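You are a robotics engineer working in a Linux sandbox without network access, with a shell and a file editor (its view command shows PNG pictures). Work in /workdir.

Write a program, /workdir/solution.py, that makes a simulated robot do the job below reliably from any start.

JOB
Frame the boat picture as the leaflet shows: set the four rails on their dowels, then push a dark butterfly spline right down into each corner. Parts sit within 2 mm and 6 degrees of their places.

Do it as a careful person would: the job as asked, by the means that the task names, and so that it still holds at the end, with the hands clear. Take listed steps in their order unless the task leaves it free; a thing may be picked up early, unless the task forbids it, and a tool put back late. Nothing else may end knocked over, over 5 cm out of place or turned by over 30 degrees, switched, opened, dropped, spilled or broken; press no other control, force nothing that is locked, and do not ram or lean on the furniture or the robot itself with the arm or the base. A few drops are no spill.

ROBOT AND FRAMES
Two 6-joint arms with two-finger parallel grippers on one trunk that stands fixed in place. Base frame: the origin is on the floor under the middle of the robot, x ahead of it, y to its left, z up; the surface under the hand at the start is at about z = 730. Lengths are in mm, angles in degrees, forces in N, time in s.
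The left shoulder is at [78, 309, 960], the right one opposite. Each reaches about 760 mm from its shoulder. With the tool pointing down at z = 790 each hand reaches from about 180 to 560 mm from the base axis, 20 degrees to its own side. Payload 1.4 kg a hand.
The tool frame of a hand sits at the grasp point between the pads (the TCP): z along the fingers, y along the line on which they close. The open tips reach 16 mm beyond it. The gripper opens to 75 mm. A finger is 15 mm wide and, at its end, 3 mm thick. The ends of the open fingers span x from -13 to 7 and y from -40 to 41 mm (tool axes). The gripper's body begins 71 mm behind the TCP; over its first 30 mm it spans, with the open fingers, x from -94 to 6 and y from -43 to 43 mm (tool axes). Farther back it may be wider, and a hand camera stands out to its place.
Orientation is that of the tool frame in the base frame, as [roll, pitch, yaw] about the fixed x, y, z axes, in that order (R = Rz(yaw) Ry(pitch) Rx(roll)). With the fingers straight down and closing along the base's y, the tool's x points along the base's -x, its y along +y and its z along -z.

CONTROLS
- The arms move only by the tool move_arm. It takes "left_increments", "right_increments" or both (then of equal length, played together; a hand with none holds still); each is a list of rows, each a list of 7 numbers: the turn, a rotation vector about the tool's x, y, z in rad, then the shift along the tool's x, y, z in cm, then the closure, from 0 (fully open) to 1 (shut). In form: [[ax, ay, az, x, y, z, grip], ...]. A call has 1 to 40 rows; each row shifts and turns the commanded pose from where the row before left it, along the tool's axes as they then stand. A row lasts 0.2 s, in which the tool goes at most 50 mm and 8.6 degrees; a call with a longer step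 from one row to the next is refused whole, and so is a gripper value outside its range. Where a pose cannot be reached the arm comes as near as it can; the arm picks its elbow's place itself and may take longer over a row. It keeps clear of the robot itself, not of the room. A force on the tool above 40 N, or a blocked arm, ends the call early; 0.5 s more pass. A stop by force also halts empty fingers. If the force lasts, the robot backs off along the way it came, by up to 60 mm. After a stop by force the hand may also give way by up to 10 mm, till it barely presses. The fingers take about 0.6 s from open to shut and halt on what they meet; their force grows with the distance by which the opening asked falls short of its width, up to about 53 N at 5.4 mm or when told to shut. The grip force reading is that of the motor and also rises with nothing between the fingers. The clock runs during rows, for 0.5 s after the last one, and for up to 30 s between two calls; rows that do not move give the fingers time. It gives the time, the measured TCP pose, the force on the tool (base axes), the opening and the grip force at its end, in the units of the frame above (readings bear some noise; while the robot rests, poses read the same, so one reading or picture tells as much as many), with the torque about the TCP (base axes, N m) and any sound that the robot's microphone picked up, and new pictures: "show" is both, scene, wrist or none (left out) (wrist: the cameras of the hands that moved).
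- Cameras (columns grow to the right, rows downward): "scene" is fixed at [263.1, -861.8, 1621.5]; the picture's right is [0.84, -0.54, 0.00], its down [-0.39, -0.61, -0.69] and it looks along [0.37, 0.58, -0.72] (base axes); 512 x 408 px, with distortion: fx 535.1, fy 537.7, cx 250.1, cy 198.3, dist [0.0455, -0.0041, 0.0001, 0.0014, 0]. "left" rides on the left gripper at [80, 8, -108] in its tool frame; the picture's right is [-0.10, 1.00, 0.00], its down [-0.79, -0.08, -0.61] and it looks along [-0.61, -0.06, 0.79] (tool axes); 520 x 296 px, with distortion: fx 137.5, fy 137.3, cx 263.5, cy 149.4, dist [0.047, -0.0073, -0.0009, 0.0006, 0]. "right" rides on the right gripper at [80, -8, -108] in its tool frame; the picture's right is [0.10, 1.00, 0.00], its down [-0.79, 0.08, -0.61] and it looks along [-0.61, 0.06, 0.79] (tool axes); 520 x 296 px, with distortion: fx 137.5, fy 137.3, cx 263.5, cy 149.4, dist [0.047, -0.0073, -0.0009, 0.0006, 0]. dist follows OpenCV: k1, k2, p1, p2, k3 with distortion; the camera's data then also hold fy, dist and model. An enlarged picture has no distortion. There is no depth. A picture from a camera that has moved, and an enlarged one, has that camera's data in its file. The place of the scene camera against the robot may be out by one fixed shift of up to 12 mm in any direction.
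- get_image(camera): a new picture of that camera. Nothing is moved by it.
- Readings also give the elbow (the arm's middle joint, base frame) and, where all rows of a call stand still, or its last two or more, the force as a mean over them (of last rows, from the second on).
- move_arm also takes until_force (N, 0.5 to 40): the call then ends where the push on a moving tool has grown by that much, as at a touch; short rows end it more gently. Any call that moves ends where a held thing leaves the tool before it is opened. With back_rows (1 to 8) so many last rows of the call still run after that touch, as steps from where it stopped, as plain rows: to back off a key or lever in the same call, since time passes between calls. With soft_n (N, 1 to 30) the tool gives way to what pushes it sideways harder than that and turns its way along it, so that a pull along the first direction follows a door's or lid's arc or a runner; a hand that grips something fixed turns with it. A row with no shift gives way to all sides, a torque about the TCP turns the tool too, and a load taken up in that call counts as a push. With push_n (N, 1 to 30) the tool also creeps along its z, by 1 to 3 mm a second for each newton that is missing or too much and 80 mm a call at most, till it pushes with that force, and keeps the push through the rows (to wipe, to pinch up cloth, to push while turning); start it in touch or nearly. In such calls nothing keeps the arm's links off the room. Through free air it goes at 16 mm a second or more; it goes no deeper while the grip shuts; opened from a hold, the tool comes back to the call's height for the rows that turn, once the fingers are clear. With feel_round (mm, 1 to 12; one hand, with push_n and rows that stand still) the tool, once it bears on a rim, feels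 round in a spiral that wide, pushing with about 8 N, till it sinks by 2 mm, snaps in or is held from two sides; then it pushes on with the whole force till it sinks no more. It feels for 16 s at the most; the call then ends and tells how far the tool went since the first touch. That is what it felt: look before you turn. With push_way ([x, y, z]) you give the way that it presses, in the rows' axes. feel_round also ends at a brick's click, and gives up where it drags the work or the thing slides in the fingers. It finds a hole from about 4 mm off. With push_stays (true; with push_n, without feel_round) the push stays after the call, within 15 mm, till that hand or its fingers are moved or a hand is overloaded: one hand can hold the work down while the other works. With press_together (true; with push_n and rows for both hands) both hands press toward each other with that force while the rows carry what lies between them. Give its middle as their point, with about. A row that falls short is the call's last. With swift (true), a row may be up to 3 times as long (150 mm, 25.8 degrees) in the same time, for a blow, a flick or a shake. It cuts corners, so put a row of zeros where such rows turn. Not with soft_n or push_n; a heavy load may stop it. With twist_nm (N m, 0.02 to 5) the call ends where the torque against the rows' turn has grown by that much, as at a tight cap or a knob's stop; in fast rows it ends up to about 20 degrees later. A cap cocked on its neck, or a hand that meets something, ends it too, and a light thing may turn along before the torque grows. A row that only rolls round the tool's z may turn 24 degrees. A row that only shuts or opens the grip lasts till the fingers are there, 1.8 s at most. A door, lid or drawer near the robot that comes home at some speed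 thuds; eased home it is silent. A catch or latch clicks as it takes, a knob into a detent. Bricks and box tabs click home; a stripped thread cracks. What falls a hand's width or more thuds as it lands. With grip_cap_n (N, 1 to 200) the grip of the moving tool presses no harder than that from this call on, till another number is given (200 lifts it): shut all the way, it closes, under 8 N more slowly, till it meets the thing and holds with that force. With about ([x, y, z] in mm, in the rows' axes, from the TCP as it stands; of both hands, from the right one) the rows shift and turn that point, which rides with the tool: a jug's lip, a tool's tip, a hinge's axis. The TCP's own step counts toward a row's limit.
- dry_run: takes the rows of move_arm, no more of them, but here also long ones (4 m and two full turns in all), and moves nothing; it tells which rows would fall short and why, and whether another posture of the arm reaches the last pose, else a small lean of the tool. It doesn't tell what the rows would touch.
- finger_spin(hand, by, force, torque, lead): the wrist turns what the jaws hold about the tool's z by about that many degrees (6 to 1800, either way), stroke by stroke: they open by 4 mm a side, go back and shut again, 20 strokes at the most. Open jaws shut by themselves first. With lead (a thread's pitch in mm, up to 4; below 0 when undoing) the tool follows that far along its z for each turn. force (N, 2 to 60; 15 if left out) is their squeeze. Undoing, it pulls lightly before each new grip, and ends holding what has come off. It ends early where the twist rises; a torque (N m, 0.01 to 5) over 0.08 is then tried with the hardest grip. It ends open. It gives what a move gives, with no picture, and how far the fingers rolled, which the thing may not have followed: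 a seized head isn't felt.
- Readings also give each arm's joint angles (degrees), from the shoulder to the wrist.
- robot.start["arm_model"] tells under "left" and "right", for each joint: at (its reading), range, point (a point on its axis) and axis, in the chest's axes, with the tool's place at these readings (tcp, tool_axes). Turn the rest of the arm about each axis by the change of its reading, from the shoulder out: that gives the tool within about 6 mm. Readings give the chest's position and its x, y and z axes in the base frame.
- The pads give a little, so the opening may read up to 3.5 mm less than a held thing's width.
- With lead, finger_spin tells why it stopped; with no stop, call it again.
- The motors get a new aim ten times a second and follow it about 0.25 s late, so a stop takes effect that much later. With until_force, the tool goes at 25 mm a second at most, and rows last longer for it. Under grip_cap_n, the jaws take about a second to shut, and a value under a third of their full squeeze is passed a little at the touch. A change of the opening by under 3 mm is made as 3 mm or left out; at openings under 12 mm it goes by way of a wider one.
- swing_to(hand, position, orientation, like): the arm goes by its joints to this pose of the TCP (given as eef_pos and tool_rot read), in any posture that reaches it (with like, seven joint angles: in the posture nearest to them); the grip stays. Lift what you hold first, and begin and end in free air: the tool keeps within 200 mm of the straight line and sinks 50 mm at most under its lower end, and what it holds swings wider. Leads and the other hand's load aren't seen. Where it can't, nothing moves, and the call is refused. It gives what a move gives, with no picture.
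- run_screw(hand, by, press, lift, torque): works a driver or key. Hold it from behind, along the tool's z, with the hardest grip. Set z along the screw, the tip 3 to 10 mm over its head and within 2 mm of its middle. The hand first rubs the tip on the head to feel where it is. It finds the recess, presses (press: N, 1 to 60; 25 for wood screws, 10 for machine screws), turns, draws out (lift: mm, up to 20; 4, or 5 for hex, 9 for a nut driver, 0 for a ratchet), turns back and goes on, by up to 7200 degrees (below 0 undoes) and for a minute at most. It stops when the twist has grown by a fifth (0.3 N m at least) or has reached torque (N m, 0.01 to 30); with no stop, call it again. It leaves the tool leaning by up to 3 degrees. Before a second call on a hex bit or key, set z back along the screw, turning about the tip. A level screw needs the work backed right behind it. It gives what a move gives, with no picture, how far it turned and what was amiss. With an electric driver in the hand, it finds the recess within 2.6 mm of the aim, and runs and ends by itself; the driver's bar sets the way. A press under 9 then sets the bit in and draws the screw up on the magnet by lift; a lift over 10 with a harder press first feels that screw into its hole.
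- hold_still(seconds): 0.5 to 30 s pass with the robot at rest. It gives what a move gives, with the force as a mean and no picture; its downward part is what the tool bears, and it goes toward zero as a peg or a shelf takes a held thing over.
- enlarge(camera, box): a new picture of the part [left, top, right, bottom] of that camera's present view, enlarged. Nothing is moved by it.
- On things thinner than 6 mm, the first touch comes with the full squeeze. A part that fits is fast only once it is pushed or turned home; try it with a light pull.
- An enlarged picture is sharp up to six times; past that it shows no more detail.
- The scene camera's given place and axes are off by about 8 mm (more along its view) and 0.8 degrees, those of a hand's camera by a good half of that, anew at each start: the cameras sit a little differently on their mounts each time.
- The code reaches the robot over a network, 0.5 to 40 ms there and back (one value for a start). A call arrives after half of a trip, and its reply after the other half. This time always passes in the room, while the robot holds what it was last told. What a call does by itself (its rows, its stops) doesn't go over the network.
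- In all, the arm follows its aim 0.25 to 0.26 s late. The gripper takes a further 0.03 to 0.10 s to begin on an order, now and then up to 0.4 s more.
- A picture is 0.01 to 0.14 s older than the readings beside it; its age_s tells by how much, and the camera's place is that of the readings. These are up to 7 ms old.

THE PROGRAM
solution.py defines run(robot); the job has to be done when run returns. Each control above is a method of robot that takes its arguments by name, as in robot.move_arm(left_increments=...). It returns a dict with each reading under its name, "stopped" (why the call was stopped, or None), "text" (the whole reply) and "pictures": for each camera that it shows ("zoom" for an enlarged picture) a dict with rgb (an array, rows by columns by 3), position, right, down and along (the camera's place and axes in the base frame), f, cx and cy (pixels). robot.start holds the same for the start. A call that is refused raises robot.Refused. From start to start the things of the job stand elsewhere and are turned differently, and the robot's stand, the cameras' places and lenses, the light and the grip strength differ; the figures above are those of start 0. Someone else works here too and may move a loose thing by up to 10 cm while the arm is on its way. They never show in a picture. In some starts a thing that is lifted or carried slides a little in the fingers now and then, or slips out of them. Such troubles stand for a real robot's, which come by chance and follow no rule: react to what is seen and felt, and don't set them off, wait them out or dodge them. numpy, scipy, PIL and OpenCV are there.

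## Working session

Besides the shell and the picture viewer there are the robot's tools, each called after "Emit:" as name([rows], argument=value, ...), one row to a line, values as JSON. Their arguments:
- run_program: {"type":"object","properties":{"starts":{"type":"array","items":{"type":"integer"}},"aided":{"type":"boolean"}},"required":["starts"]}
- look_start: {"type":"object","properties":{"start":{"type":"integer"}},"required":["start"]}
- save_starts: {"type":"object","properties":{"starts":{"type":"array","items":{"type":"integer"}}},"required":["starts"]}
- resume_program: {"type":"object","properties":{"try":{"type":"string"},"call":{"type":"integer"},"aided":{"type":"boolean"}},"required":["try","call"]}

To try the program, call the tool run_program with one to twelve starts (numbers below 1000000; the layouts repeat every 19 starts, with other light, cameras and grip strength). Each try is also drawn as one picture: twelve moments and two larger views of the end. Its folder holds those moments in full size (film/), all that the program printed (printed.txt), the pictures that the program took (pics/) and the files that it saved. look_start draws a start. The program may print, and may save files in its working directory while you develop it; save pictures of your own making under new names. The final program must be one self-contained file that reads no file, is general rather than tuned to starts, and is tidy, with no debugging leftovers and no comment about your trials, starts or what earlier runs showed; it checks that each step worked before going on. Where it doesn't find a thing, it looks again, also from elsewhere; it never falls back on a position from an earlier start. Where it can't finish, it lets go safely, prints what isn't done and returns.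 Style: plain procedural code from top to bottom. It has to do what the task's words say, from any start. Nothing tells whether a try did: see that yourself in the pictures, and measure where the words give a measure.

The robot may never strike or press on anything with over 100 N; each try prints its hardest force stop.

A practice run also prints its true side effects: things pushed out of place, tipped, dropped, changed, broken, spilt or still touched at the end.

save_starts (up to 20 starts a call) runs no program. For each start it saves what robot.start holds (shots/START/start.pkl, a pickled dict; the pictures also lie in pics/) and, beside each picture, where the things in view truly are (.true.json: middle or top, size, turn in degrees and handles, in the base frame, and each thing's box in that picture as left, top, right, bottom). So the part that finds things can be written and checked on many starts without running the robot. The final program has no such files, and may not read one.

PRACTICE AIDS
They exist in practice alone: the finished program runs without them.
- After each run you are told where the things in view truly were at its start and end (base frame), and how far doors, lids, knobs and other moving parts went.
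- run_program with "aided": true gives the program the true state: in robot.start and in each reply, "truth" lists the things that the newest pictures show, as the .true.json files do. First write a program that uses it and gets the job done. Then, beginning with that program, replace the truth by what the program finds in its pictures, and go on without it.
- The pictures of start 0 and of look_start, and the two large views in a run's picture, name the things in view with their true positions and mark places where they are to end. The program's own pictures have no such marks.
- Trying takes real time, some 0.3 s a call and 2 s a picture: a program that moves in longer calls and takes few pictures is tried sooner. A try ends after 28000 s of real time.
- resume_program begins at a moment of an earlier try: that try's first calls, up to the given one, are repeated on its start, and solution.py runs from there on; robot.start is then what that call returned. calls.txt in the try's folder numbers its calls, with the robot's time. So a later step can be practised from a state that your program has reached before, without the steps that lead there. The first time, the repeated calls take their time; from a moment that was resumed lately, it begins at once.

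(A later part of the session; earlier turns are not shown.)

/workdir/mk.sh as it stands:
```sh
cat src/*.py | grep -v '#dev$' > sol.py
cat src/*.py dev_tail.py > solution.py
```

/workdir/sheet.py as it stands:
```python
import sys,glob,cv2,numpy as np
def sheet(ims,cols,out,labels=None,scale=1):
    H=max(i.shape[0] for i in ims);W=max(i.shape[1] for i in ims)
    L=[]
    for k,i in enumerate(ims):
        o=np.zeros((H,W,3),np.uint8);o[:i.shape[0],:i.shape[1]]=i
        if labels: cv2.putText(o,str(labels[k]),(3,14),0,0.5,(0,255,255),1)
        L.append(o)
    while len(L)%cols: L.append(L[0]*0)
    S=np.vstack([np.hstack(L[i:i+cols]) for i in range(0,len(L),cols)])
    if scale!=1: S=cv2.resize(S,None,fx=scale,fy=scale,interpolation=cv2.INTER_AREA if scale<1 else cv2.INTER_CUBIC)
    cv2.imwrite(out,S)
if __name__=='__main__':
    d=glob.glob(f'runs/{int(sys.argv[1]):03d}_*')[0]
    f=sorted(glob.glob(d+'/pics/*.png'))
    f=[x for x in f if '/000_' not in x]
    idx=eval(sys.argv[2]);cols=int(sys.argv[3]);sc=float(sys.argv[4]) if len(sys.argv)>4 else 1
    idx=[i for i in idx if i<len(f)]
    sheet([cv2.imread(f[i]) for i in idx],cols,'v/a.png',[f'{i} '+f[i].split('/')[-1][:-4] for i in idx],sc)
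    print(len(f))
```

```bash
cd /workdir && cat pp.py; cat dev_tail.py; cat nt.sh; cat replay.py; ls runs/042_start377/pics | wc -l; ls runs/042_start377/pics | tail -30; sed -n '1,5p;900,960p' runs/042_start377/calls.txt | cut -c1-200
```

```text
"""pp.py RUN START first last cols scale: the saved pictures whose numbers lie in a range"""
import sys,glob,cv2
from sheet import sheet
no,st,a,b,cols=map(int,sys.argv[1:6]);sc=float(sys.argv[6])
F=[f for f in sorted(glob.glob(f'runs/{no:03d}_start{st}/pics/*_zoom.png')) if a<=int(f.split('/')[-1].split('_')[0])<=b]
sheet([cv2.imread(f) for f in F],cols,'v/a.png',[f.split('/')[-1].split('_')[0] for f in F],sc)


# ---- development wrapper
import pickle, traceback, time as _time
np.set_printoptions(precision=1, suppress=True, linewidth=200, legacy='1.25')
DEG = np.array([1, 1, 1, 57.3, 57.3, 57.3])
NOTES = []
def _r(a):
    if isinstance(a, (float, np.floating)): return round(float(a), 2)
    if isinstance(a, (list, tuple)): return [_r(b) for b in a]
    if isinstance(a, np.ndarray): return _r(a.round(1).tolist())
    return a
def note(*a):
    NOTES.append(f"{len(getattr(W.robot, 'log', [])) - 1 if not hasattr(W.robot, 'i') else W.robot.i} " + " ".join(str(_r(b)) for b in a))
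    if ECHO: print(NOTES[-1])
ECHO = False
_run = run
class _Spy:
    def __init__(s, r):
        start = dict(r.start)
        if not all(h in start.get('pictures', {}) for h in HANDS):
            start = dict(r.hold_still(seconds=0.5)); start['pictures'] = {h: r.get_image(camera=h)['pictures'][h] for h in HANDS}
        s.r = r; s.start = start; s.Refused = r.Refused; s.log = [('start', {}, start)]
    def __getattr__(s, n):
        if n == 'i': raise AttributeError
        def f(**k):
            a = getattr(s.r, n)(**k); s.log.append((n, k, a))
            if a.get('stopped'): note('STOPPED', a['stopped'])
            return a
        return f
def run(robot):
    spy = _Spy(robot); t = _time.process_time(); NOTES.clear()
    try:
        _run(spy)
    except Exception:
        print(traceback.format_exc()[-600:])
    finally:
        pickle.dump(spy.log, open('log.pkl', 'wb'))
        open('notes.txt', 'w').write("\n".join(NOTES) + "\n")
        print('calls', len(spy.log), 'cpu', round(_time.process_time() - t), 't', W.now['t'])
# nt.sh RUN START [from to]: digest of the notes
f=$(printf "runs/%03d_start%s/notes.txt" $1 $2)
if [ -n "$3" ]; then awk -v a=$3 -v b=$4 '$1>=a && $1<=b' $f | uniq | cut -c1-${5:-170}
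else grep -vE "settle|slide|  picture|lower|in hand|line up|sighting|pressed|fingers" $f | cut -c1-150; fi
"""offline replay: python3 replay.py RUNDIR"""
import pickle,sys,glob,importlib,numpy as np
class End(BaseException): pass
class Fake:
    class Refused(Exception): pass
    def __init__(s,d,strict=True):
        s.log=pickle.load(open(d+'/log.pkl','rb'));s.start=s.log[0][2];s.i=0
    def __getattr__(s,n):
        def f(**k):
            s.i+=1
            if s.i>=len(s.log): raise End('log ended')
            if s.log[s.i][0]!=n: raise End(f'diverged at {s.i}: {n} vs {s.log[s.i][0]}')
            return s.log[s.i][2]
        return f
def rundir(no,start=None): return glob.glob(f'/workdir/runs/{int(no):03d}_start{start if start is not None else "*"}')[0]
if __name__=='__main__':
    import solution as S
    try: S._run(Fake(rundir(*sys.argv[1:3])))
    except End as e: print(e)
2030
962_zoom.json
962_zoom.png
967_zoom.json
967_zoom.png
968_zoom.json
968_zoom.png
971_zoom.json
971_zoom.png
975_zoom.json
975_zoom.png
976_zoom.json
976_zoom.png
979_zoom.json
979_zoom.png
983_zoom.json
983_zoom.png
984_zoom.json
984_zoom.png
987_zoom.json
987_zoom.png
991_zoom.json
991_zoom.png
992_zoom.json
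992_zoom.png
994_zoom.json
994_zoom.png
996_zoom.json
996_zoom.png
997_zoom.json
997_zoom.png
1 2.1 s move_arm
2 4.7 s move_arm
3 6.0 s move_arm
4 6.0 s enlarge
5 6.0 s enlarge
900 1060.7 s enlarge
901 1063.1 s move_arm
902 1063.2 s enlarge
903 1063.2 s enlarge
904 1064.5 s move_arm
905 1066.5 s move_arm
906 1066.5 s enlarge
907 1067.9 s move_arm
908 1070.0 s move_arm
909 1072.1 s move_arm
910 1072.2 s enlarge
911 1072.3 s enlarge
912 1073.6 s move_arm
913 1075.7 s move_arm
914 1075.7 s enlarge
915 1076.7 s move_arm
916 1078.8 s move_arm
917 1081.2 s move_arm
918 1081.2 s enlarge
919 1081.3 s enlarge
920 1082.6 s move_arm
921 1084.9 s move_arm
922 1084.9 s enlarge
923 1086.1 s move_arm
924 1088.2 s move_arm
925 1090.6 s move_arm
926 1090.6 s enlarge
927 1090.7 s enlarge
928 1092.0 s move_arm
929 1094.3 s move_arm
930 1094.3 s enlarge
931 1095.3 s move_arm
932 1097.5 s move_arm
933 1099.2 s move_arm
934 1099.2 s enlarge
935 1099.3 s enlarge
936 1101.4 s move_arm
937 1101.4 s enlarge
938 1103.9 s move_arm
939 1103.9 s enlarge
940 1104.0 s enlarge
941 1105.3 s move_arm
942 1107.2 s move_arm
943 1107.2 s enlarge
944 1108.6 s move_arm
945 1110.8 s move_arm
946 1112.9 s move_arm
947 1112.9 s enlarge
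948 1113.0 s enlarge
949 1114.3 s move_arm
950 1116.4 s move_arm
951 1116.5 s enlarge
952 1117.5 s move_arm
953 1119.6 s move_arm
954 1121.9 s move_arm
955 1122.0 s enlarge
956 1122.1 s enlarge
957 1123.3 s move_arm
958 1125.6 s move_arm
959 1125.7 s enlarge
960 1127.1 s move_arm
```

```bash
cd /workdir && python pp.py 42 377 880 945 6 0.42 && sh mk.sh && cp solution.py ver/043.py
```

```text
(no output)
```

View /workdir/v/a.png

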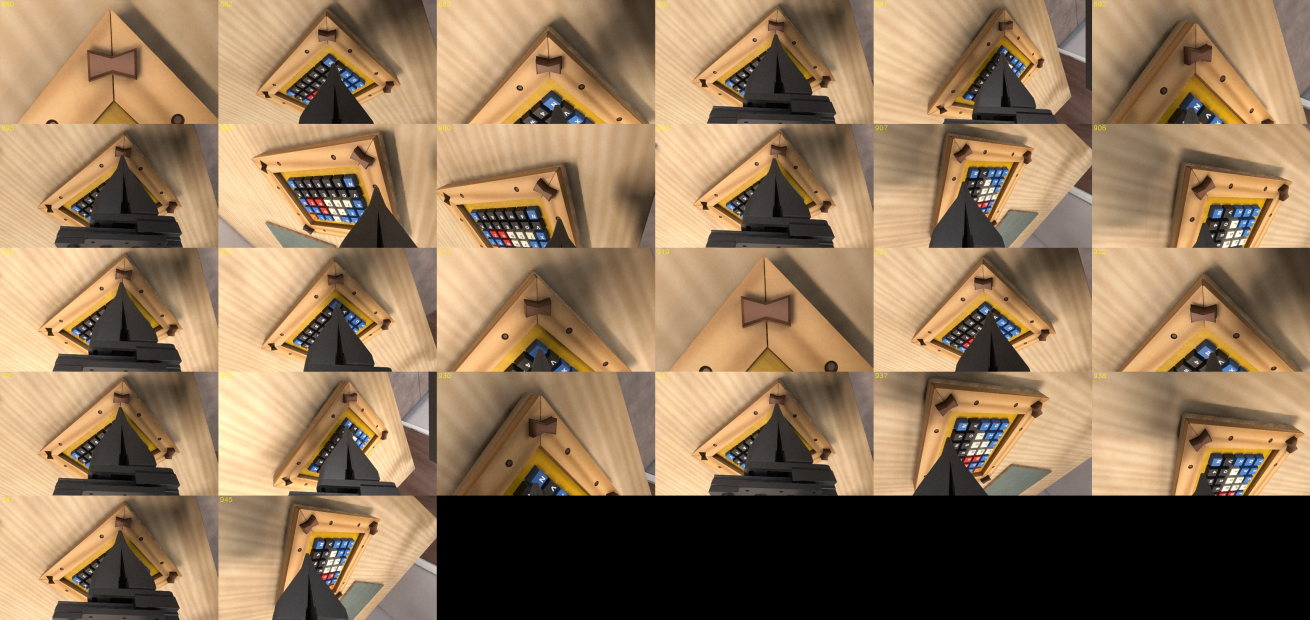

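Emit:
resume_program(try="042_start377", call=1)

```text
start 377: the program ran to its end; ended at 1623 s after 1099 calls; force stops 0; side effects: none; picture: runs/043_start377/film.png
truly, at the start (base frame, mm): boat picture middle [625.0, 35.0, 744.0], turned -16.0 degrees; long rail middle [648.0, 341.0, 746.0], turned 76.0 degrees; short rail middle [587.0, 305.0, 746.0], turned -96.0 degrees; butterfly spline middle [451.0, 399.0, 741.0], turned -88.0 degrees; butterfly spline middle [483.0, 241.0, 751.0], turned 77.0 degrees; long rail middle [678.0, -290.0, 746.0], turned 90.0 degrees; short rail middle [554.0, -227.0, 746.0], turned -19.0 degrees; butterfly spline middle [372.0, -156.0, 742.0], turned 86.0 degrees; butterfly spline middle [528.0, -310.0, 751.0], turned -5.0 degrees; left rail board middle [583.0, 315.0, 734.0], turned -99.0 degrees; right rail board middle [598.0, -290.0, 734.0], turned -90.0 degrees
truly, at the end (base frame, mm): boat picture middle [375.0, -9.0, 744.0], turned 11.0 degrees; long rail middle [360.0, 67.0, 751.0], turned -169.0 degrees; short rail middle [360.0, 376.0, 737.0], turned -75.0 degrees; butterfly spline middle [432.0, 484.0, 741.0], turned 90.0 degrees; butterfly spline middle [483.0, 241.0, 751.0], turned 77.0 degrees; long rail middle [678.0, -290.0, 746.0], turned 90.0 degrees; short rail middle [554.0, -227.0, 746.0], turned -19.0 degrees; butterfly spline middle [372.0, -156.0, 742.0], turned 86.0 degrees; butterfly spline middle [528.0, -310.0, 751.0], turned -5.0 degrees; left rail board middle [583.0, 315.0, 734.0], turned -99.0 degrees; right rail board middle [598.0, -290.0, 734.0], turned -90.0 degrees
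A short rail slipped out of the left hand.
Not in place: 1 long rail(s), 2 short rail(s), 4 spline(s).
calls 1097 cpu 190 t 1622.5
```

```bash
cd /workdir && sh nt.sh 43 377 | head -220
```

```text
88   refit spline None
90   refit spline None
94   refit spline [0.97, 100, [433.3, 483.5, 742.9], [1.1, 1.4, -4.1, 121.9, -13.0, 119.9]]
96   refit spline [0.99, 162, [483.1, 240.0, 751.0], [-1.3, -0.7, 4.0, -0.0, -0.4, 75.9]]
99   refit spline [0.99, 212, [367.0, -159.3, 741.8], [1.1, -0.7, -5.2, -2.5, 1.1, -94.7]]
101   refit spline [0.91, 195, [522.1, -316.4, 749.9], [-3.5, 0.3, 2.9, 0.9, 0.9, 174.6]]
101 survey [['spline', 522.0, -316.0, 750.0, 0.91], ['spline', 367.0, -159.0, 742.0, 0.99], ['short', 549.0, -232.0, 744.0, 1.0], ['long', 675.0, -295
101 tow left 18 17.13 227.31 [-241.3, -63.9, 0.0] [96.0, 33.0, 4.2] 0 [381.74, -17.11, 171.76, 6.28]
111   shut 5.4 6 [0.3, 0.3, -0.2] [-10.5, 5.9, 1.8]
124 tow left 0 8.86 129.33 [-132.3, -61.3, 0.0] [96.0, 33.0, 4.2] 0 [379.75, -32.62, 176.67, 3.56]
132   shut 5.4 6 [-0.5, 0.5, -1.1] [7.7, -6.0, 3.6]
167   refit long [0.97, 307, [650.7, 338.8, 745.6], [-0.2, 1.3, -0.1, 0.4, -0.0, 0.1]]
167 rake [650.7, 338.8, 745.6] 24.0 23.09 [-1.0, 0.1, -0.0] 1
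170   refit short [0.98, 274, [589.0, 303.1, 746.3], [0.9, -0.6, -0.3, -0.3, 0.3, 0.3]]
170 pick left short [589.0, 303.1, 746.3] 4.5 44.0 [2.5, -0.6, -13.3, -3.0, -0.2, -0.0]
174   refit short [0.93, 244, [589.2, 299.8, 745.5], [-3.3, -0.5, -0.7, 0.1, 0.3, -0.3]]
181   shut 27.0 28.0 [1.5, -0.0, 0.5] [9.5, -1.2, 2.8]
182 STOPPED stopped in row 8 (left hand): the held thing left the tool; the commanded pose is now the measured one
182 HALTED []
184 LOST [585.9, 302.4, 802.8]
186     rail? short 0.97 239 [590.6, 302.6, 746.7] 0.3
186     rail? long 0.76 272 [595.2, 320.1, 737.9] 8.95
186     rail? long 0.8 307 [642.8, 337.0, 763.3] 12.8
189   refit long [0.98, 252, [651.2, 336.3, 744.6], [2.2, 1.1, -1.0, -0.0, 0.1, -0.1]]
189 rake [651.2, 336.3, 744.6] 24.0 23.41 [-1.0, 0.1, -0.0] 1
192   refit short [1.0, 228, [590.3, 302.5, 745.6], [-0.2, 0.3, -1.1, 0.2, 0.0, -0.0]]
192 pick left short [590.3, 302.5, 745.6] 6.9 44.0 [-9.4, -0.6, -13.3, -3.0, -0.3, -0.0]
196   refit short [0.93, 236, [590.6, 299.6, 745.6], [-2.8, -0.6, -0.0, 0.1, 0.4, -0.3]]
203   shut 27.2 28.0 [1.6, 0.4, 0.5] [-10.7, 1.1, 1.2]
211 set down [360.0, 375.0, 738.5] 6.1
222   refit long [0.98, 333, [650.4, 337.3, 745.6], [-0.7, -0.9, 1.0, -0.3, -0.3, -0.0]]
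222 rake [650.4, 337.3, 745.6] 24.0 66.73 [-1.0, 0.1, -0.0] 0
226   refit long [0.98, 259, [651.0, 335.4, 745.7], [1.7, 1.0, 0.1, 0.3, -0.2, -0.3]]
243   refit long [0.96, 268, [590.3, 343.1, 745.6], [0.4, -1.1, 3.6, -8.5, -0.7, -0.2]]
243 pick left long [590.3, 343.1, 745.6] 4.5 44.0 [-2.6, 0.6, -13.3, 0.6, -4.7, 179.9]
247   refit long [1.0, 283, [590.0, 340.5, 745.3], [2.6, 0.3, -0.3, 0.3, -0.5, -0.2]]
256   shut 27.4 28.0 [2.5, -0.4, 0.9] [-10.2, 1.1, 1.2]
259 put in long 1
291 inspect long 1 0.96 267 [0.52, -0.6, -0.35] [0.4, -0.1, -0.5, -0.2, -0.1, 0.2] 26.25
295   refit long [0.99, 352, [674.4, -295.2, 744.5], [0.5, -0.6, -1.8, -0.2, -0.3, 0.1]]
295 rake [674.4, -295.2, 744.5] 27.0 21.57 [-1.0, -0.0, -0.0] 1
298   refit short [1.0, 313, [549.4, -231.6, 744.5], [0.3, -0.5, 0.2, -1.3, 0.2, 0.0]]
298 pick right short [549.4, -231.6, 744.5] 2.0 44.0 [3.6, 0.0, -13.2, -0.0, -8.1, 0.0]
302   refit short [0.95, 293, [552.0, -233.3, 744.5], [-3.0, 0.8, 0.0, -0.5, 0.4, -0.2]]
308   refit long [0.99, 347, [674.7, -293.5, 746.7], [-1.7, 0.2, 2.2, 0.1, -0.1, 0.0]]
308 rake [674.7, -293.5, 746.7] 27.0 21.83 [-1.0, -0.0, -0.0] 1
311   refit short [1.0, 315, [550.4, -231.6, 744.7], [2.1, -1.1, 0.2, 0.4, -0.4, 0.2]]
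311 pick right short [550.4, -231.6, 744.7] 2.0 44.0 [3.6, -0.0, -13.2, -0.0, -8.1, 0.0]
315   refit short [0.94, 289, [551.9, -232.9, 744.1], [-1.9, 0.7, -0.6, -0.5, 0.5, -0.1]]
321   refit long [0.98, 343, [674.7, -293.5, 746.8], [0.0, 0.0, 0.1, 0.0, 0.0, 0.0]]
321 rake [674.7, -293.5, 746.8] 27.0 21.83 [-1.0, -0.0, -0.0] 1
324   refit short [1.0, 315, [550.4, -231.7, 744.9], [1.8, -0.7, 0.8, 0.4, -0.4, 0.1]]
324 pick right short [550.4, -231.7, 744.9] 2.0 44.0 [3.6, 0.0, -13.2, -0.0, -8.1, -0.0]
328   refit short [0.87, 267, [552.8, -233.0, 745.5], [-2.7, 0.4, 0.7, -1.4, 0.7, -0.2]]
334   refit long [0.99, 344, [674.6, -293.4, 746.6], [-0.0, -0.1, -0.2, -0.0, 0.0, 0.0]]
334 rake [674.6, -293.4, 746.6] 27.0 21.69 [-1.0, -0.0, -0.0] 1
337   refit short [1.0, 313, [550.0, -231.8, 744.7], [3.0, -0.2, -0.8, 0.5, -0.8, 0.2]]
337 pick right short [550.0, -231.8, 744.7] 4.09 44.0 [4.7, 0.0, -13.3, -0.0, -16.2, -0.0]
341   refit short [0.81, 262, [551.7, -233.1, 744.7], [-2.0, 0.7, 0.0, 0.3, 0.4, -0.1]]
347   refit long [0.98, 341, [674.2, -293.9, 744.8], [0.5, -0.3, -1.8, -0.1, -0.0, 0.0]]
347 rake [674.2, -293.9, 744.8] 27.0 21.38 [-1.0, -0.0, -0.0] 1
350   refit short [1.0, 309, [550.6, -230.9, 746.3], [1.8, -1.7, 1.6, 0.3, -0.3, 0.1]]
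350 pick right short [550.6, -230.9, 746.3] 4.4 44.0 [3.6, -0.0, -13.2, -0.0, -8.0, -0.0]
354   refit short [0.98, 304, [552.0, -231.7, 744.6], [-1.5, 0.3, -1.7, -0.5, 0.3, -0.0]]
360   refit long [0.99, 344, [674.4, -293.4, 746.6], [-0.6, 0.1, 1.8, -0.0, 0.1, -0.0]]
360 rake [674.4, -293.4, 746.6] 27.0 21.53 [-1.0, -0.0, -0.0] 1
363   refit short [1.0, 317, [550.2, -231.3, 744.9], [1.8, 0.2, 0.4, 0.5, -0.4, 0.0]]
363 pick right short [550.2, -231.3, 744.9] 3.66 44.0 [14.5, -0.0, -12.7, -0.0, -0.1, 0.0]
367   refit short [0.83, 252, [555.0, -232.2, 745.9], [-4.8, -0.7, 1.0, -1.4, 1.1, -0.0]]
373   refit long [0.99, 342, [674.6, -294.3, 746.8], [0.9, 0.2, 0.2, 0.1, -0.1, -0.0]]
373 rake [674.6, -294.3, 746.8] 27.0 21.7 [-1.0, -0.0, -0.0] 1
376   refit short [1.0, 318, [550.4, -231.4, 745.2], [4.6, 0.8, -0.7, 0.5, -1.1, 0.0]]
376 pick right short [550.4, -231.4, 745.2] 5.13 44.0 [3.6, -0.0, -13.2, -0.0, -8.1, 0.0]
380   refit short [0.89, 269, [552.4, -232.1, 745.2], [-2.1, -0.0, 0.1, -1.0, 0.6, -0.1]]
386   refit long [0.98, 342, [674.5, -294.2, 746.7], [-0.1, -0.1, -0.1, 0.0, -0.0, -0.1]]
386 rake [674.5, -294.2, 746.7] 27.0 21.62 [-1.0, -0.0, -0.0] 1
389   refit short [1.0, 318, [550.3, -231.2, 745.1], [2.2, -0.1, -0.1, 0.4, -0.6, 0.1]]
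389 pick right short [550.3, -231.2, 745.1] 6.35 44.0 [26.5, 0.0, -12.7, -0.0, -0.2, 0.0]
393   refit short [0.9, 295, [552.2, -232.9, 744.6], [-2.3, 1.0, -0.6, -0.2, 0.3, -0.1]]
399   refit long [0.98, 342, [674.6, -293.4, 746.4], [-0.7, 0.1, -0.3, -0.0, 0.0, 0.1]]
399 rake [674.6, -293.4, 746.4] 27.0 21.76 [-1.0, -0.0, -0.0] 1
402   refit short [1.0, 310, [550.2, -231.5, 745.1], [2.4, -0.7, 0.5, 0.4, -0.4, 0.1]]
402 pick right short [550.2, -231.5, 745.1] 3.99 44.0 [3.6, 0.0, -13.2, -0.0, -8.2, 0.0]
406   refit short [0.84, 254, [552.2, -232.9, 745.1], [-2.3, 0.7, 0.0, -0.0, 0.5, -0.1]]
412   refit long [0.98, 342, [674.6, -293.3, 746.7], [-0.2, 0.0, 0.3, 0.0, -0.0, 0.0]]
412 rake [674.6, -293.3, 746.7] 27.0 21.77 [-1.0, -0.0, -0.0] 1
415   refit short [1.0, 313, [550.5, -230.8, 745.0], [2.3, -1.4, -0.1, 0.4, -0.4, 0.2]]
415 pick right short [550.5, -230.8, 745.0] 4.29 44.0 [14.5, 0.0, -12.7, -0.0, -0.1, -0.0]
419   refit short [0.86, 260, [555.7, -232.1, 745.4], [-5.4, -0.5, 0.4, -1.8, 0.6, -0.2]]
425   refit long [0.98, 340, [674.7, -293.4, 746.7], [0.2, 0.1, 0.0, 0.0, -0.0, 0.1]]
425 rake [674.7, -293.4, 746.7] 27.0 21.88 [-1.0, -0.0, -0.0] 1
428   refit short [1.0, 317, [550.5, -230.8, 744.9], [5.4, 0.5, -0.5, 0.2, -0.7, 0.2]]
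428 pick right short [550.5, -230.8, 744.9] 3.26 44.0 [3.6, -0.0, -13.2, -0.0, -8.2, -0.0]
432   refit short [0.89, 272, [552.3, -231.8, 745.8], [-2.0, 0.4, 0.8, -0.3, 0.5, -0.0]]
438   refit long [0.98, 341, [674.8, -293.4, 746.4], [-0.1, 0.0, -0.3, 0.0, 0.0, -0.0]]
438 rake [674.8, -293.4, 746.4] 27.0 21.93 [-1.0, -0.0, -0.0] 1
441   refit short [1.0, 317, [550.0, -231.4, 744.8], [2.3, 0.3, -0.9, 0.5, -0.5, -0.1]]
441 pick right short [550.0, -231.4, 744.8] 3.36 44.0 [14.5, -0.0, -12.7, -0.0, -0.2, -0.0]
445   refit short [0.91, 276, [554.7, -232.5, 744.5], [-4.8, -0.5, -0.3, -0.9, 0.3, -0.0]]
451   refit long [0.99, 345, [674.6, -296.7, 746.5], [3.3, -0.2, 0.1, 0.1, -0.0, -0.2]]
451 rake [674.6, -296.7, 746.5] 27.0 21.72 [-1.0, 0.0, -0.0] 1
454   refit short [1.0, 310, [550.4, -231.1, 745.3], [4.5, 0.1, 0.8, 0.5, -0.3, 0.1]]
454 pick right short [550.4, -231.1, 745.3] 7.54 44.0 [-20.4, -0.0, -13.2, -0.0, -8.1, 0.0]
458   refit short [0.9, 219, [557.0, -232.7, 745.8], [-6.7, -0.6, 0.5, -1.9, 1.0, -0.1]]
464   refit long [0.99, 349, [674.5, -293.3, 746.6], [-3.4, -0.2, 0.0, 0.0, -0.0, 0.2]]
464 rake [674.5, -293.3, 746.6] 27.0 21.6 [-1.0, -0.0, -0.0] 1
467   refit short [1.0, 315, [550.8, -230.8, 745.2], [6.5, 0.2, -0.6, 0.5, -1.0, 0.3]]
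467 pick right short [550.8, -230.8, 745.2] 7.16 44.0 [27.6, 0.0, -13.2, -0.0, -8.2, 0.0]
471   refit short [0.93, 311, [551.8, -233.0, 745.2], [-1.7, 1.8, 0.1, -0.2, 0.5, -0.2]]
477   refit long [0.98, 341, [674.3, -293.8, 745.9], [0.5, -0.2, -0.7, -0.1, 0.0, -0.1]]
477 rake [674.3, -293.8, 745.9] 27.0 21.41 [-1.0, -0.0, -0.0] 1
480   refit short [1.0, 313, [550.0, -231.6, 744.7], [2.2, -0.7, -0.5, 0.4, -0.4, 0.1]]
480 pick right short [550.0, -231.6, 744.7] 4.91 44.0 [26.5, 0.0, -12.7, -0.0, -0.1, 0.0]
484   refit short [0.85, 275, [552.7, -232.6, 745.1], [-2.8, 0.1, 0.4, -0.0, 0.3, -0.0]]
490   refit long [0.98, 341, [674.7, -293.4, 746.6], [-0.4, 0.4, 0.8, 0.1, 0.1, 0.1]]
490 rake [674.7, -293.4, 746.6] 27.0 21.82 [-1.0, -0.0, -0.0] 1
493   refit short [1.0, 315, [550.0, -231.1, 744.6], [3.0, -0.5, -0.5, 0.5, -0.3, 0.1]]
493 pick right short [550.0, -231.1, 744.6] 9.56 44.0 [4.7, 0.0, -13.3, -0.0, -16.2, -0.0]
497   refit short [0.96, 309, [551.6, -233.1, 744.6], [-2.2, 1.3, -0.0, -0.3, 0.5, -0.2]]
503   refit long [0.98, 342, [674.6, -293.3, 746.6], [-0.1, -0.1, -0.0, 0.0, 0.0, 0.0]]
503 rake [674.6, -293.3, 746.6] 27.0 21.7 [-1.0, -0.0, -0.0] 1
506   refit short [1.0, 315, [550.4, -231.2, 744.9], [1.8, -1.3, 0.3, 0.3, -0.4, 0.2]]
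506 pick right short [550.4, -231.2, 744.9] 5.45 44.0 [3.6, -0.0, -13.2, -0.0, -8.1, -0.0]
510   refit short [0.86, 263, [552.3, -232.3, 745.8], [-2.2, 0.3, 0.9, -0.0, 0.4, -0.1]]
516   refit long [0.98, 341, [674.7, -293.5, 746.8], [0.1, 0.2, 0.3, -0.0, 0.1, -0.0]]
516 rake [674.7, -293.5, 746.8] 27.0 21.85 [-1.0, -0.0, -0.0] 1
519   refit short [1.0, 317, [550.5, -230.4, 744.8], [2.3, -1.2, -0.9, 0.3, -0.5, 0.2]]
519 pick right short [550.5, -230.4, 744.8] 3.01 44.0 [3.6, -0.0, -13.2, -0.0, -8.2, 0.0]
523   refit short [0.91, 274, [552.6, -232.5, 745.6], [-2.6, 1.3, 0.8, -0.8, 0.5, -0.3]]
529   refit long [0.98, 341, [674.5, -293.5, 746.6], [0.0, -0.2, -0.2, -0.0, -0.1, 0.0]]
529 rake [674.5, -293.5, 746.6] 27.0 21.64 [-1.0, -0.0, -0.0] 1
532   refit short [1.0, 315, [550.4, -230.9, 744.8], [2.6, -0.7, -0.8, 0.5, -0.5, 0.2]]
532 pick right short [550.4, -230.9, 744.8] 5.61 44.0 [-8.4, -0.0, -13.2, -0.0, -8.2, 0.0]
536   refit short [0.92, 252, [553.2, -232.1, 745.0], [-3.0, 0.1, 0.2, -1.5, 0.7, -0.2]]
542   refit long [0.99, 344, [674.9, -293.3, 746.6], [-0.1, 0.4, -0.1, 0.0, -0.0, 0.0]]
542 rake [674.9, -293.3, 746.6] 27.0 22.02 [-1.0, -0.0, -0.0] 1
545   refit short [1.0, 311, [550.6, -230.7, 745.2], [2.9, -0.4, 0.2, 0.6, -0.7, 0.2]]
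545 pick right short [550.6, -230.7, 745.2] 7.05 44.0 [3.6, -0.6, -13.8, -3.0, -8.1, 0.2]
549   refit short [0.99, 296, [551.9, -232.9, 744.4], [-1.9, 1.6, -0.8, 0.3, 0.3, -0.2]]
555   refit long [0.99, 348, [675.0, -295.4, 746.3], [2.0, 0.1, -0.3, 0.2, 0.1, -0.1]]
555 rake [675.0, -295.4, 746.3] 27.0 22.1 [-1.0, -0.0, -0.0] 1
558   refit short [1.0, 316, [550.0, -231.1, 744.8], [2.4, -1.0, 0.4, 0.6, -0.4, 0.1]]
558 pick right short [550.0, -231.1, 744.8] 5.62 44.0 [4.7, 0.0, -13.3, -0.0, -16.2, 0.0]
562   refit short [0.91, 288, [552.1, -232.9, 744.8], [-2.5, 1.0, -0.0, -0.9, 0.7, -0.2]]
568   refit long [0.99, 350, [674.9, -296.1, 746.2], [0.8, -0.1, -0.1, 0.1, 0.2, -0.1]]
568 rake [674.9, -296.1, 746.2] 27.0 22.03 [-1.0, 0.0, -0.0] 1
571   refit short [1.0, 319, [550.2, -229.6, 745.5], [2.9, -2.4, 0.7, 0.5, -0.6, 0.3]]
571 pick right short [550.2, -229.6, 745.5] 6.67 44.0 [3.6, -0.0, -13.2, -0.0, -8.1, -0.0]
575   refit short [0.95, 291, [552.3, -233.1, 744.9], [-3.2, 2.6, -0.6, -0.6, 0.4, -0.2]]
581   refit long [0.99, 348, [674.9, -296.9, 746.4], [0.7, 0.0, 0.2, 0.2, -0.1, -0.1]]
581 rake [674.9, -296.9, 746.4] 27.0 22.03 [-1.0, 0.0, -0.0] 1
584   refit short [1.0, 310, [550.1, -231.3, 745.0], [2.7, -0.9, 0.1, 0.5, -0.4, 0.1]]
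584 pick right short [550.1, -231.3, 745.0] 6.41 44.0 [15.6, 0.0, -13.2, -0.0, -8.2, 0.0]
588   refit short [0.95, 314, [551.9, -232.4, 744.6], [-2.0, 0.5, -0.4, -0.4, 0.5, 0.0]]
594   refit long [0.99, 352, [674.9, -296.7, 746.5], [-0.1, -0.0, 0.0, 0.1, 0.1, 0.1]]
594 rake [674.9, -296.7, 746.5] 27.0 21.99 [-1.0, 0.0, -0.0] 1
597   refit short [1.0, 314, [550.2, -231.1, 744.8], [2.0, -0.6, 0.2, 0.4, -0.5, 0.1]]
597 pick right short [550.2, -231.1, 744.8] 3.97 44.0 [14.5, 0.0, -12.7, -0.0, -0.1, -0.0]
601   refit short [0.85, 257, [555.6, -232.1, 745.8], [-5.4, -0.9, 1.0, -0.1, 0.4, -0.1]]
607   refit long [0.99, 351, [674.9, -297.1, 746.4], [0.4, 0.0, -0.0, 0.3, -0.2, -0.1]]
607 rake [674.9, -297.1, 746.4] 27.0 22.01 [-1.0, 0.0, -0.0] 1
610   refit short [1.0, 315, [550.7, -231.3, 744.9], [4.9, 0.9, -0.8, 0.5, -0.5, 0.1]]
610 pick right short [550.7, -231.3, 744.9] 9.21 44.0 [3.6, 0.0, -13.2, -0.0, -8.2, 0.0]
614   refit short [0.84, 254, [552.2, -233.0, 745.5], [-2.0, 1.1, 0.6, 0.1, 0.5, -0.2]]
620   refit long [0.99, 351, [674.9, -296.9, 746.5], [-0.2, -0.0, 0.1, 0.1, 0.1, 0.0]]
620 rake [674.9, -296.9, 746.5] 27.0 21.97 [-1.0, 0.0, -0.0] 1
623   refit short [1.0, 315, [550.6, -231.0, 745.3], [2.1, -1.4, -0.1, 0.3, -0.3, 0.2]]
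623 pick right short [550.6, -231.0, 745.3] 4.65 44.0 [3.6, 0.0, -13.2, -0.0, -8.0, -0.0]
627   refit short [0.81, 248, [552.8, -232.9, 745.6], [-2.7, 1.1, 0.2, 0.1, 0.4, -0.2]]
633   refit long [0.99, 354, [675.0, -296.5, 746.3], [-0.4, 0.1, -0.2, 0.1, 0.0, 0.0]]
633 rake [675.0, -296.5, 746.3] 27.0 22.12 [-1.0, 0.0, -0.0] 1
636   refit short [1.0, 317, [550.2, -231.2, 744.9], [3.0, -0.7, -0.7, 0.7, -0.5, 0.2]]
636 pick right short [550.2, -231.2, 744.9] 6.49 44.0 [3.6, 0.0, -13.2, -0.0, -8.2, -0.0]
640   refit short [0.87, 265, [552.5, -232.4, 744.9], [-2.5, 0.4, 0.0, -1.7, 0.8, -0.1]]
646   refit long [0.99, 351, [674.9, -296.8, 746.3], [0.3, -0.1, 0.0, 0.2, -0.0, -0.1]]
646 rake [674.9, -296.8, 746.3] 27.0 22.04 [-1.0, 0.0, -0.0] 1
649   refit short [1.0, 319, [550.3, -231.1, 744.8], [2.5, -0.5, -0.1, 0.6, -0.7, 0.2]]
649 pick right short [550.3, -231.1, 744.8] 2.38 44.0 [3.6, -0.0, -13.2, -0.0, -8.1, -0.0]
653   refit short [0.85, 258, [552.4, -233.4, 745.1], [-2.7, 1.4, 0.3, -0.0, 0.4, -0.2]]
659   refit long [0.99, 353, [674.9, -296.6, 746.3], [-0.2, 0.0, 0.0, 0.1, 0.1, 0.1]]
659 rake [674.9, -296.6, 746.3] 27.0 22.04 [-1.0, 0.0, -0.0] 1
662   refit short [1.0, 308, [550.0, -231.4, 744.9], [2.9, -1.0, -0.2, 0.6, -0.4, 0.2]]
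662 pick right short [550.0, -231.4, 744.9] 4.88 44.0 [-8.4, 0.0, -13.2, -0.0, -8.1, 0.0]
666   refit short [0.91, 244, [553.1, -232.7, 744.3], [-3.4, 0.2, -0.6, -1.7, 0.7, -0.2]]
672   refit long [0.99, 348, [674.9, -297.0, 746.4], [0.4, -0.1, 0.1, 0.1, -0.1, -0.1]]
672 rake [674.9, -297.0, 746.4] 27.0 21.98 [-1.0, 0.0, -0.0] 1
675   refit short [1.0, 314, [550.3, -230.9, 745.0], [3.3, -0.8, 0.7, 0.4, -0.8, 0.2]]
675 pick right short [550.3, -230.9, 745.0] 5.36 44.0 [26.5, 0.0, -12.7, -0.0, -0.2, -0.0]
679   refit short [0.95, 308, [552.5, -232.9, 745.4], [-2.7, 1.2, 0.4, -0.4, 0.7, -0.1]]
685   refit long [1.0, 356, [675.0, -296.9, 746.4], [-0.1, 0.1, 0.1, 0.1, 0.0, 0.0]]
685 rake [675.0, -296.9, 746.4] 27.0 22.08 [-1.0, 0.0, -0.0] 1
688   refit short [1.0, 313, [550.1, -231.3, 745.0], [2.8, -0.7, -0.3, 0.4, -0.7, -0.0]]
688 pick right short [550.1, -231.3, 745.0] 3.13 44.0 [3.6, -0.0, -13.2, -0.0, -8.2, 0.0]
692   refit short [0.92, 279, [552.4, -233.1, 744.8], [-2.7, 0.9, -0.3, -0.8, 0.5, -0.1]]
698   refit long [0.99, 352, [674.9, -296.1, 746.4], [-0.8, -0.1, -0.0, 0.1, 0.1, 0.1]]
698 rake [674.9, -296.1, 746.4] 27.0 22.04 [-1.0, 0.0, -0.0] 1
701   refit short [1.0, 315, [549.9, -231.1, 744.9], [3.0, -1.0, 0.2, 0.6, -0.5, 0.2]]
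701 pick right short [549.9, -231.1, 744.9] 5.01 44.0 [15.6, -0.0, -13.2, -0.0, -8.2, 0.0]
705   refit short [0.95, 314, [551.6, -232.9, 743.8], [-2.2, 1.1, -1.1, -0.4, 0.4, -0.1]]
711   refit long [1.0, 353, [674.7, -296.5, 746.2], [0.4, -0.2, -0.2, 0.0, -0.0, -0.0]]
711 rake [674.7, -296.5, 746.2] 27.0 21.81 [-1.0, 0.0, -0.0] 1
714   refit short [1.0, 308, [549.9, -231.4, 744.7], [2.1, -0.8, 0.9, 0.4, -0.4, 0.1]]
714 pick right short [549.9, -231.4, 744.7] 5.05 44.0 [26.5, 0.0, -12.7, -0.0, -0.2, 0.0]
718   refit short [0.85, 278, [552.3, -232.6, 744.6], [-2.7, 0.3, -0.1, -0.0, 0.4, -0.1]]
724   refit long [0.99, 350, [674.9, -297.3, 746.3], [0.7, 0.2, 0.1, 0.1, -0.0, -0.1]]
724 rake [674.9, -297.3, 746.3] 27.0 22.01 [-1.0, 0.0, -0.0] 1
727   refit short [1.0, 313, [549.9, -230.7, 744.6], [2.9, -1.0, 0.1, 0.6, -0.4, 0.2]]
727 pick right short [549.9, -230.7, 744.6] 5.09 44.0 [14.5, -0.0, -12.7, -0.0, -0.2, -0.0]
731   refit short [0.9, 273, [554.1, -232.1, 745.8], [-4.5, -0.1, 1.1, 0.3, 0.4, -0.2]]
737   refit long [0.99, 354, [674.8, -297.3, 746.5], [0.1, -0.1, 0.1, 0.1, -0.0, -0.0]]
737 rake [674.8, -297.3, 746.5] 27.0 21.88 [-1.0, 0.0, -0.0] 1
740   refit short [1.0, 316, [550.2, -230.5, 744.8], [4.2, -0.3, -0.9, 0.6, -0.4, 0.2]]
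740 pick right short [550.2, -230.5, 744.8] 2.53 44.0 [3.6, 0.0, -13.2, -0.0, -8.2, 0.0]
744   refit short [0.9, 275, [552.6, -232.8, 744.7], [-3.0, 1.5, -0.1, -0.8, 0.5, -0.2]]
750   refit long [0.99, 353, [674.8, -297.0, 746.1], [-0.3, 0.0, -0.4, 0.1, 0.1, 0.0]]
750 rake [674.8, -297.0, 746.1] 27.0 21.93 [-1.0, 0.0, -0.0] 1
753   refit short [1.0, 311, [550.4, -231.1, 745.2], [2.6, -0.9, 0.5, 0.5, -0.5, 0.2]]
753 pick right short [550.4, -231.1, 745.2] 8.27 44.0 [3.6, 0.6, -13.8, 3.0, -8.1, -0.2]
757   refit short [0.99, 249, [552.9, -232.9, 745.7], [-2.9, 0.9, 0.5, 0.2, 0.4, -0.2]]
763   refit long [0.99, 350, [674.9, -297.0, 746.3], [-0.1, 0.1, 0.2, 0.2, 0.0, 0.0]]
```

```bash
cd /workdir && sh nt.sh 43 377 296 330; grep -n "settle" -A12 src/*arm*.py | sed -n 1,40p; ls src
```

```text
298   refit short [1.0, 313, [549.4, -231.6, 744.5], [0.3, -0.5, 0.2, -1.3, 0.2, 0.0]]
298 pick right short [549.4, -231.6, 744.5] 2.0 44.0 [3.6, 0.0, -13.2, -0.0, -8.1, 0.0]
302   refit short [0.95, 293, [552.0, -233.3, 744.5], [-3.0, 0.8, 0.0, -0.5, 0.4, -0.2]]
302       settle [8.0, -8.5, 26.1] 1.11 [-2.6, 1.7, 25.0] [2.2, 0.0, 1.8]
308   refit long [0.99, 347, [674.7, -293.5, 746.7], [-1.7, 0.2, 2.2, 0.1, -0.1, 0.0]]
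308 rake [674.7, -293.5, 746.7] 27.0 21.83 [-1.0, -0.0, -0.0] 1
311   refit short [1.0, 315, [550.4, -231.6, 744.7], [2.1, -1.1, 0.2, 0.4, -0.4, 0.2]]
311 pick right short [550.4, -231.6, 744.7] 2.0 44.0 [3.6, -0.0, -13.2, -0.0, -8.1, 0.0]
315   refit short [0.94, 289, [551.9, -232.9, 744.1], [-1.9, 0.7, -0.6, -0.5, 0.5, -0.1]]
315       settle [9.1, -9.1, 27.3] 1.06 [-1.5, 1.3, 25.6] [-6.4, -0.9, 1.6]
321   refit long [0.98, 343, [674.7, -293.5, 746.8], [0.0, 0.0, 0.1, 0.0, 0.0, 0.0]]
321 rake [674.7, -293.5, 746.8] 27.0 21.83 [-1.0, -0.0, -0.0] 1
324   refit short [1.0, 315, [550.4, -231.7, 744.9], [1.8, -0.7, 0.8, 0.4, -0.4, 0.1]]
324 pick right short [550.4, -231.7, 744.9] 2.0 44.0 [3.6, 0.0, -13.2, -0.0, -8.1, -0.0]
328   refit short [0.87, 267, [552.8, -233.0, 745.5], [-2.7, 0.4, 0.7, -1.4, 0.7, -0.2]]
328       settle [6.2, -9.4, 21.4] 0.7 [-2.4, 1.3, 24.3] [9.8, 0.7, -0.2]
193:def settle(hand, goal, within=1.0):
194-    """Make up for friction and sag until the tool is at a goal. False if something is in its way."""
195-    for step in range(6):
196-        distance, angle = apart(tool_pose(hand), goal)
197:        note("      settle", (tool_pose(hand) - goal)[:3, 3], angle, (aimed_pose(hand) - goal)[:3, 3], W.now[hand + "_contact_force"])  #dev
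198-        if max(distance, angle) < within + 0.3 * max(step - 1, 0):
199-            return True
200-        if not nudge(hand, goal) or apart(tool_pose(hand), aimed_pose(hand))[0] > 11:
201-            return False
202-    return apart(tool_pose(hand), goal)[0] < 5
203-
204-
205-def push(hand, shift, speed=8, rest=1):
206-    """Shift the aim, whatever the tool meets."""
207-    return play(hand, path_to(hand, W.aim[hand], shifted(W.aim[hand], shift), speed), rest)
208-
209-
a_head.py
b_arm.py
c_cam.py
d_shapes.py
e_look.py
f_find.py
g_plan.py
h_do.py
z_run.py
```

Emit:
run_program(starts=[377])

```text
start 377: the program ran to its end; ended at 994 s after 865 calls; force stops 0; side effects: none; picture: runs/044_start377/film.png
truly, at the start (base frame, mm): boat picture middle [625.0, 35.0, 744.0], turned -16.0 degrees; long rail middle [648.0, 341.0, 746.0], turned 76.0 degrees; short rail middle [587.0, 305.0, 746.0], turned -96.0 degrees; butterfly spline middle [451.0, 399.0, 741.0], turned -88.0 degrees; butterfly spline middle [483.0, 241.0, 751.0], turned 77.0 degrees; long rail middle [678.0, -290.0, 746.0], turned 90.0 degrees; short rail middle [554.0, -227.0, 746.0], turned -19.0 degrees; butterfly spline middle [372.0, -156.0, 742.0], turned 86.0 degrees; butterfly spline middle [528.0, -310.0, 751.0], turned -5.0 degrees; left rail board middle [583.0, 315.0, 734.0], turned -99.0 degrees; right rail board middle [598.0, -290.0, 734.0], turned -90.0 degrees
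truly, at the end (base frame, mm): boat picture middle [372.0, -15.0, 744.0], turned -3.0 degrees; long rail middle [376.0, 62.0, 751.0], turned 177.0 degrees; short rail middle [276.0, -10.0, 751.0], turned -93.0 degrees; butterfly spline middle [283.0, 64.0, 756.0], turned -138.0 degrees; butterfly spline middle [469.0, 54.0, 756.0], turned 132.0 degrees; long rail middle [369.0, -92.0, 751.0], turned -3.0 degrees; short rail middle [468.0, -20.0, 751.0], turned 87.0 degrees; butterfly spline middle [461.0, -93.0, 756.0], turned 42.0 degrees; butterfly spline middle [276.0, -84.0, 756.0], turned -48.0 degrees; left rail board middle [583.0, 315.0, 734.0], turned -99.0 degrees; right rail board middle [598.0, -290.0, 734.0], turned -90.0 degrees
The picture is framed.
calls 866 cpu 52 t 993.8
```

```bash
cd /workdir && grep -vE "move_arm$|enlarge$" runs/042_start377/calls.txt | head -40; sed -n '820,900p' runs/042_start377/calls.txt | awk '{printf "%s:%s:%s  ", $1,$2,substr($4,1,1)} END {print ""}'; cat runs/042_start377/pics/887_zoom.json; python pp.py 42 377 760 882 8 0.31
```

```text
210 337.5 s hold_still
211 338.3 s swing_to
235 373.1 s hold_still
236 373.9 s swing_to
443 598.5 s hold_still
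444 599.2 s swing_to
820:971.6:m  821:973.3:m  822:973.4:e  823:973.5:e  824:975.6:m  825:975.6:e  826:978.1:m  827:978.1:e  828:978.2:e  829:979.5:m  830:981.4:m  831:981.4:e  832:982.6:m  833:983.5:m  834:985.7:m  835:987.8:m  836:987.8:e  837:987.9:e  838:989.2:m  839:991.4:m  840:991.4:e  841:992.4:m  842:994.5:m  843:996.9:m  844:996.9:e  845:997.0:e  846:998.3:m  847:1000.7:m  848:1000.7:e  849:1001.9:m  850:1004.0:m  851:1006.8:m  852:1006.8:e  853:1006.9:e  854:1008.2:m  855:1011.0:m  856:1011.0:e  857:1012.2:m  858:1014.3:m  859:1016.1:m  860:1016.1:e  861:1016.2:e  862:1018.3:m  863:1018.3:e  864:1020.8:m  865:1020.8:e  866:1021.0:e  867:1022.2:m  868:1024.2:m  869:1024.2:e  870:1025.4:m  871:1027.5:m  872:1029.7:m  873:1029.7:e  874:1029.8:e  875:1031.1:m  876:1033.2:m  877:1033.2:e  878:1034.2:m  879:1036.3:m  880:1039.1:m  881:1039.1:e  882:1039.2:e  883:1040.5:m  884:1043.2:m  885:1043.2:e  886:1044.4:m  887:1046.5:m  888:1049.3:m  889:1049.3:e  890:1049.4:e  891:1050.7:m  892:1053.4:m  893:1053.4:e  894:1054.6:m  895:1056.7:m  896:1058.5:m  897:1058.5:e  898:1058.6:e  899:1060.7:m  900:1060.7:e  cat: runs/042_start377/pics/887_zoom.json: No such file or directory
```

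View /workdir/v/a.png

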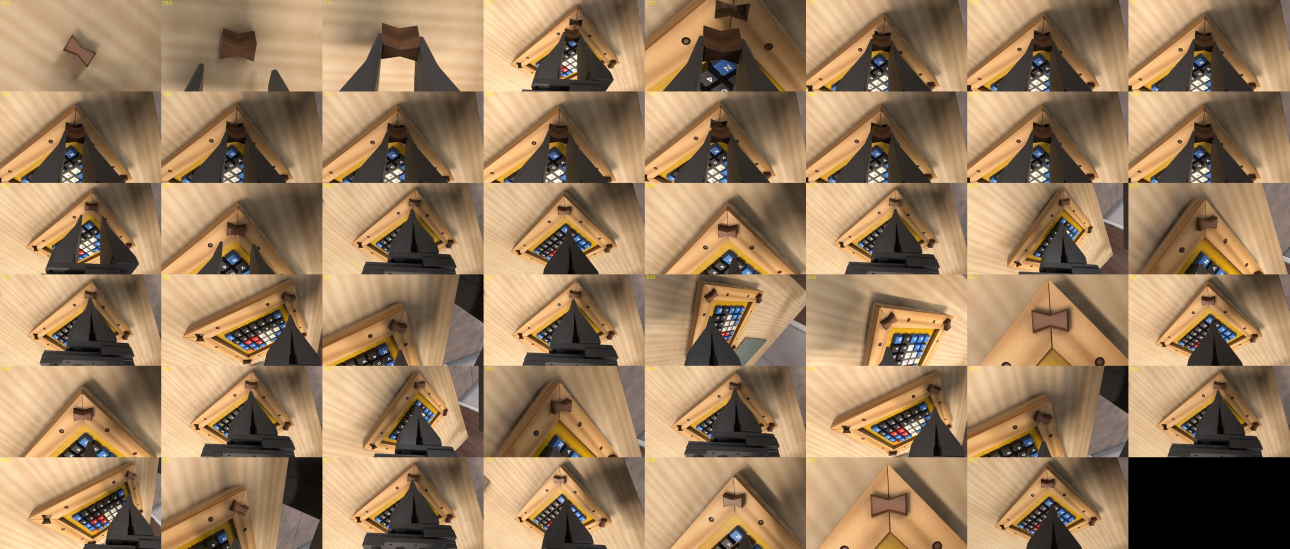

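```bash
cd /workdir && cat > aa1.py <<'E'
import glob,re,numpy as np,ast
rows=[]
for d in sorted(glob.glob('runs/0[34][0-9]_start*')):
    try: L=open(d+'/notes.txt').read().split('\n')
    except: continue
    if int(d[5:8])<32: continue
    halts=0;vals={0:[],1:[]}
    for l in L:
        if 'HALTED' in l: halts=1
        m=re.match(r'(\d+)\s+settle (\[.*?\]) (\S+) (\[.*?\])',l)
        if m:
            a=np.array(ast.literal_eval(m[2]));b=np.array(ast.literal_eval(m[4]))
            vals[halts].append(np.linalg.norm(a-b))
    f=lambda v: f"{len(v):4d} med {np.median(v):4.1f} p90 {np.percentile(v,90):4.1f} max {max(v):4.1f}" if v else " "*32
    print(d[5:],f(vals[0]),'|',f(vals[1]))
E
python aa1.py
```

```text
033_start318  165 med  3.2 p90  4.8 max  5.7 |                                 
034_start109  137 med  2.2 p90  3.5 max  7.5 |                                 
034_start136  183 med  3.4 p90  4.8 max  7.2 |                                 
034_start14  159 med  2.9 p90  4.4 max  5.7 |                                 
034_start15  155 med  2.0 p90  3.7 max  6.2 |                                 
034_start300   67 med  3.7 p90  6.4 max  8.3 |  107 med  3.7 p90  5.3 max  7.1
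034_start318   50 med  2.1 p90  5.5 max  6.8 |  120 med  3.2 p90  4.8 max  6.4
034_start33  140 med  2.7 p90  3.7 max  7.7 |                                 
034_start57  143 med  3.1 p90  4.2 max  7.4 |                                 
036_start325   84 med  3.1 p90  4.3 max  5.5 |   67 med  3.9 p90  9.0 max 10.4
037_start325  177 med  4.6 p90  7.2 max  9.8 |                                 
038_start334  150 med  2.8 p90  4.0 max  6.2 |                                 
038_start335  167 med  3.6 p90  6.1 max  8.6 |                                 
038_start336  131 med  2.1 p90  3.4 max  4.8 |                                 
038_start337  150 med  3.1 p90  4.8 max  6.2 |                                 
038_start338  154 med  2.9 p90  5.0 max  8.4 |                                 
038_start339  183 med  2.7 p90  4.0 max  5.9 |                                 
038_start340  189 med  3.1 p90  4.0 max  6.8 |                                 
038_start341  179 med  2.7 p90  4.2 max  5.5 |                                 
038_start342  178 med  2.7 p90  5.2 max  7.8 |                                 
038_start343  217 med  3.5 p90  5.5 max  7.0 |                                 
038_start344  173 med  2.8 p90  4.2 max  5.6 |                                 
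038_start345  107 med  2.0 p90  3.9 max  4.7 |   62 med  3.2 p90  9.4 max 12.7
039_start346  139 med  3.5 p90  5.3 max  6.5 |                                 
039_start347  129 med  3.5 p90  4.7 max  5.8 |                                 
039_start348  148 med  3.4 p90  4.6 max  5.6 |                                 
039_start349  166 med  2.9 p90  4.7 max  6.2 |                                 
039_start350  129 med  2.4 p90  3.7 max  6.4 |                                 
039_start351  148 med  3.2 p90  4.6 max  6.0 |                                 
039_start352  145 med  2.6 p90  3.9 max  5.8 |                                 
039_start353  159 med  3.0 p90  4.4 max  6.0 |                                 
039_start354  187 med  2.2 p90  3.7 max  7.4 |                                 
039_start355  125 med  2.3 p90  3.8 max  4.9 |                                 
039_start356  152 med  3.1 p90  4.4 max  9.8 |                                 
039_start357  140 med  3.1 p90  4.5 max  7.9 |                                 
040_start362   95 med  2.9 p90  4.4 max  7.0 |   68 med  2.7 p90  4.0 max  5.8
040_start381  205 med  2.6 p90  4.8 max  7.5 |                                 
040_start400  127 med  2.8 p90  4.8 max  8.9 |   61 med  3.1 p90  6.4 max  7.2
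040_start419  187 med  3.3 p90  4.8 max  7.9 |                                 
040_start438  211 med  3.9 p90  6.6 max  8.9 |                                 
040_start457  162 med  2.4 p90  4.7 max  9.1 |                                 
040_start476   44 med  3.1 p90  4.9 max  6.4 |  153 med  3.7 p90  7.2 max  9.2
040_start495  141 med  2.9 p90  4.3 max  7.8 |   39 med  2.3 p90  3.1 max  3.3
043_start377   21 med  3.0 p90  3.9 max  4.2 |   93 med 14.8 p90 16.9 max 18.2
044_start377  178 med  2.6 p90  4.0 max  6.5 |                                 
```

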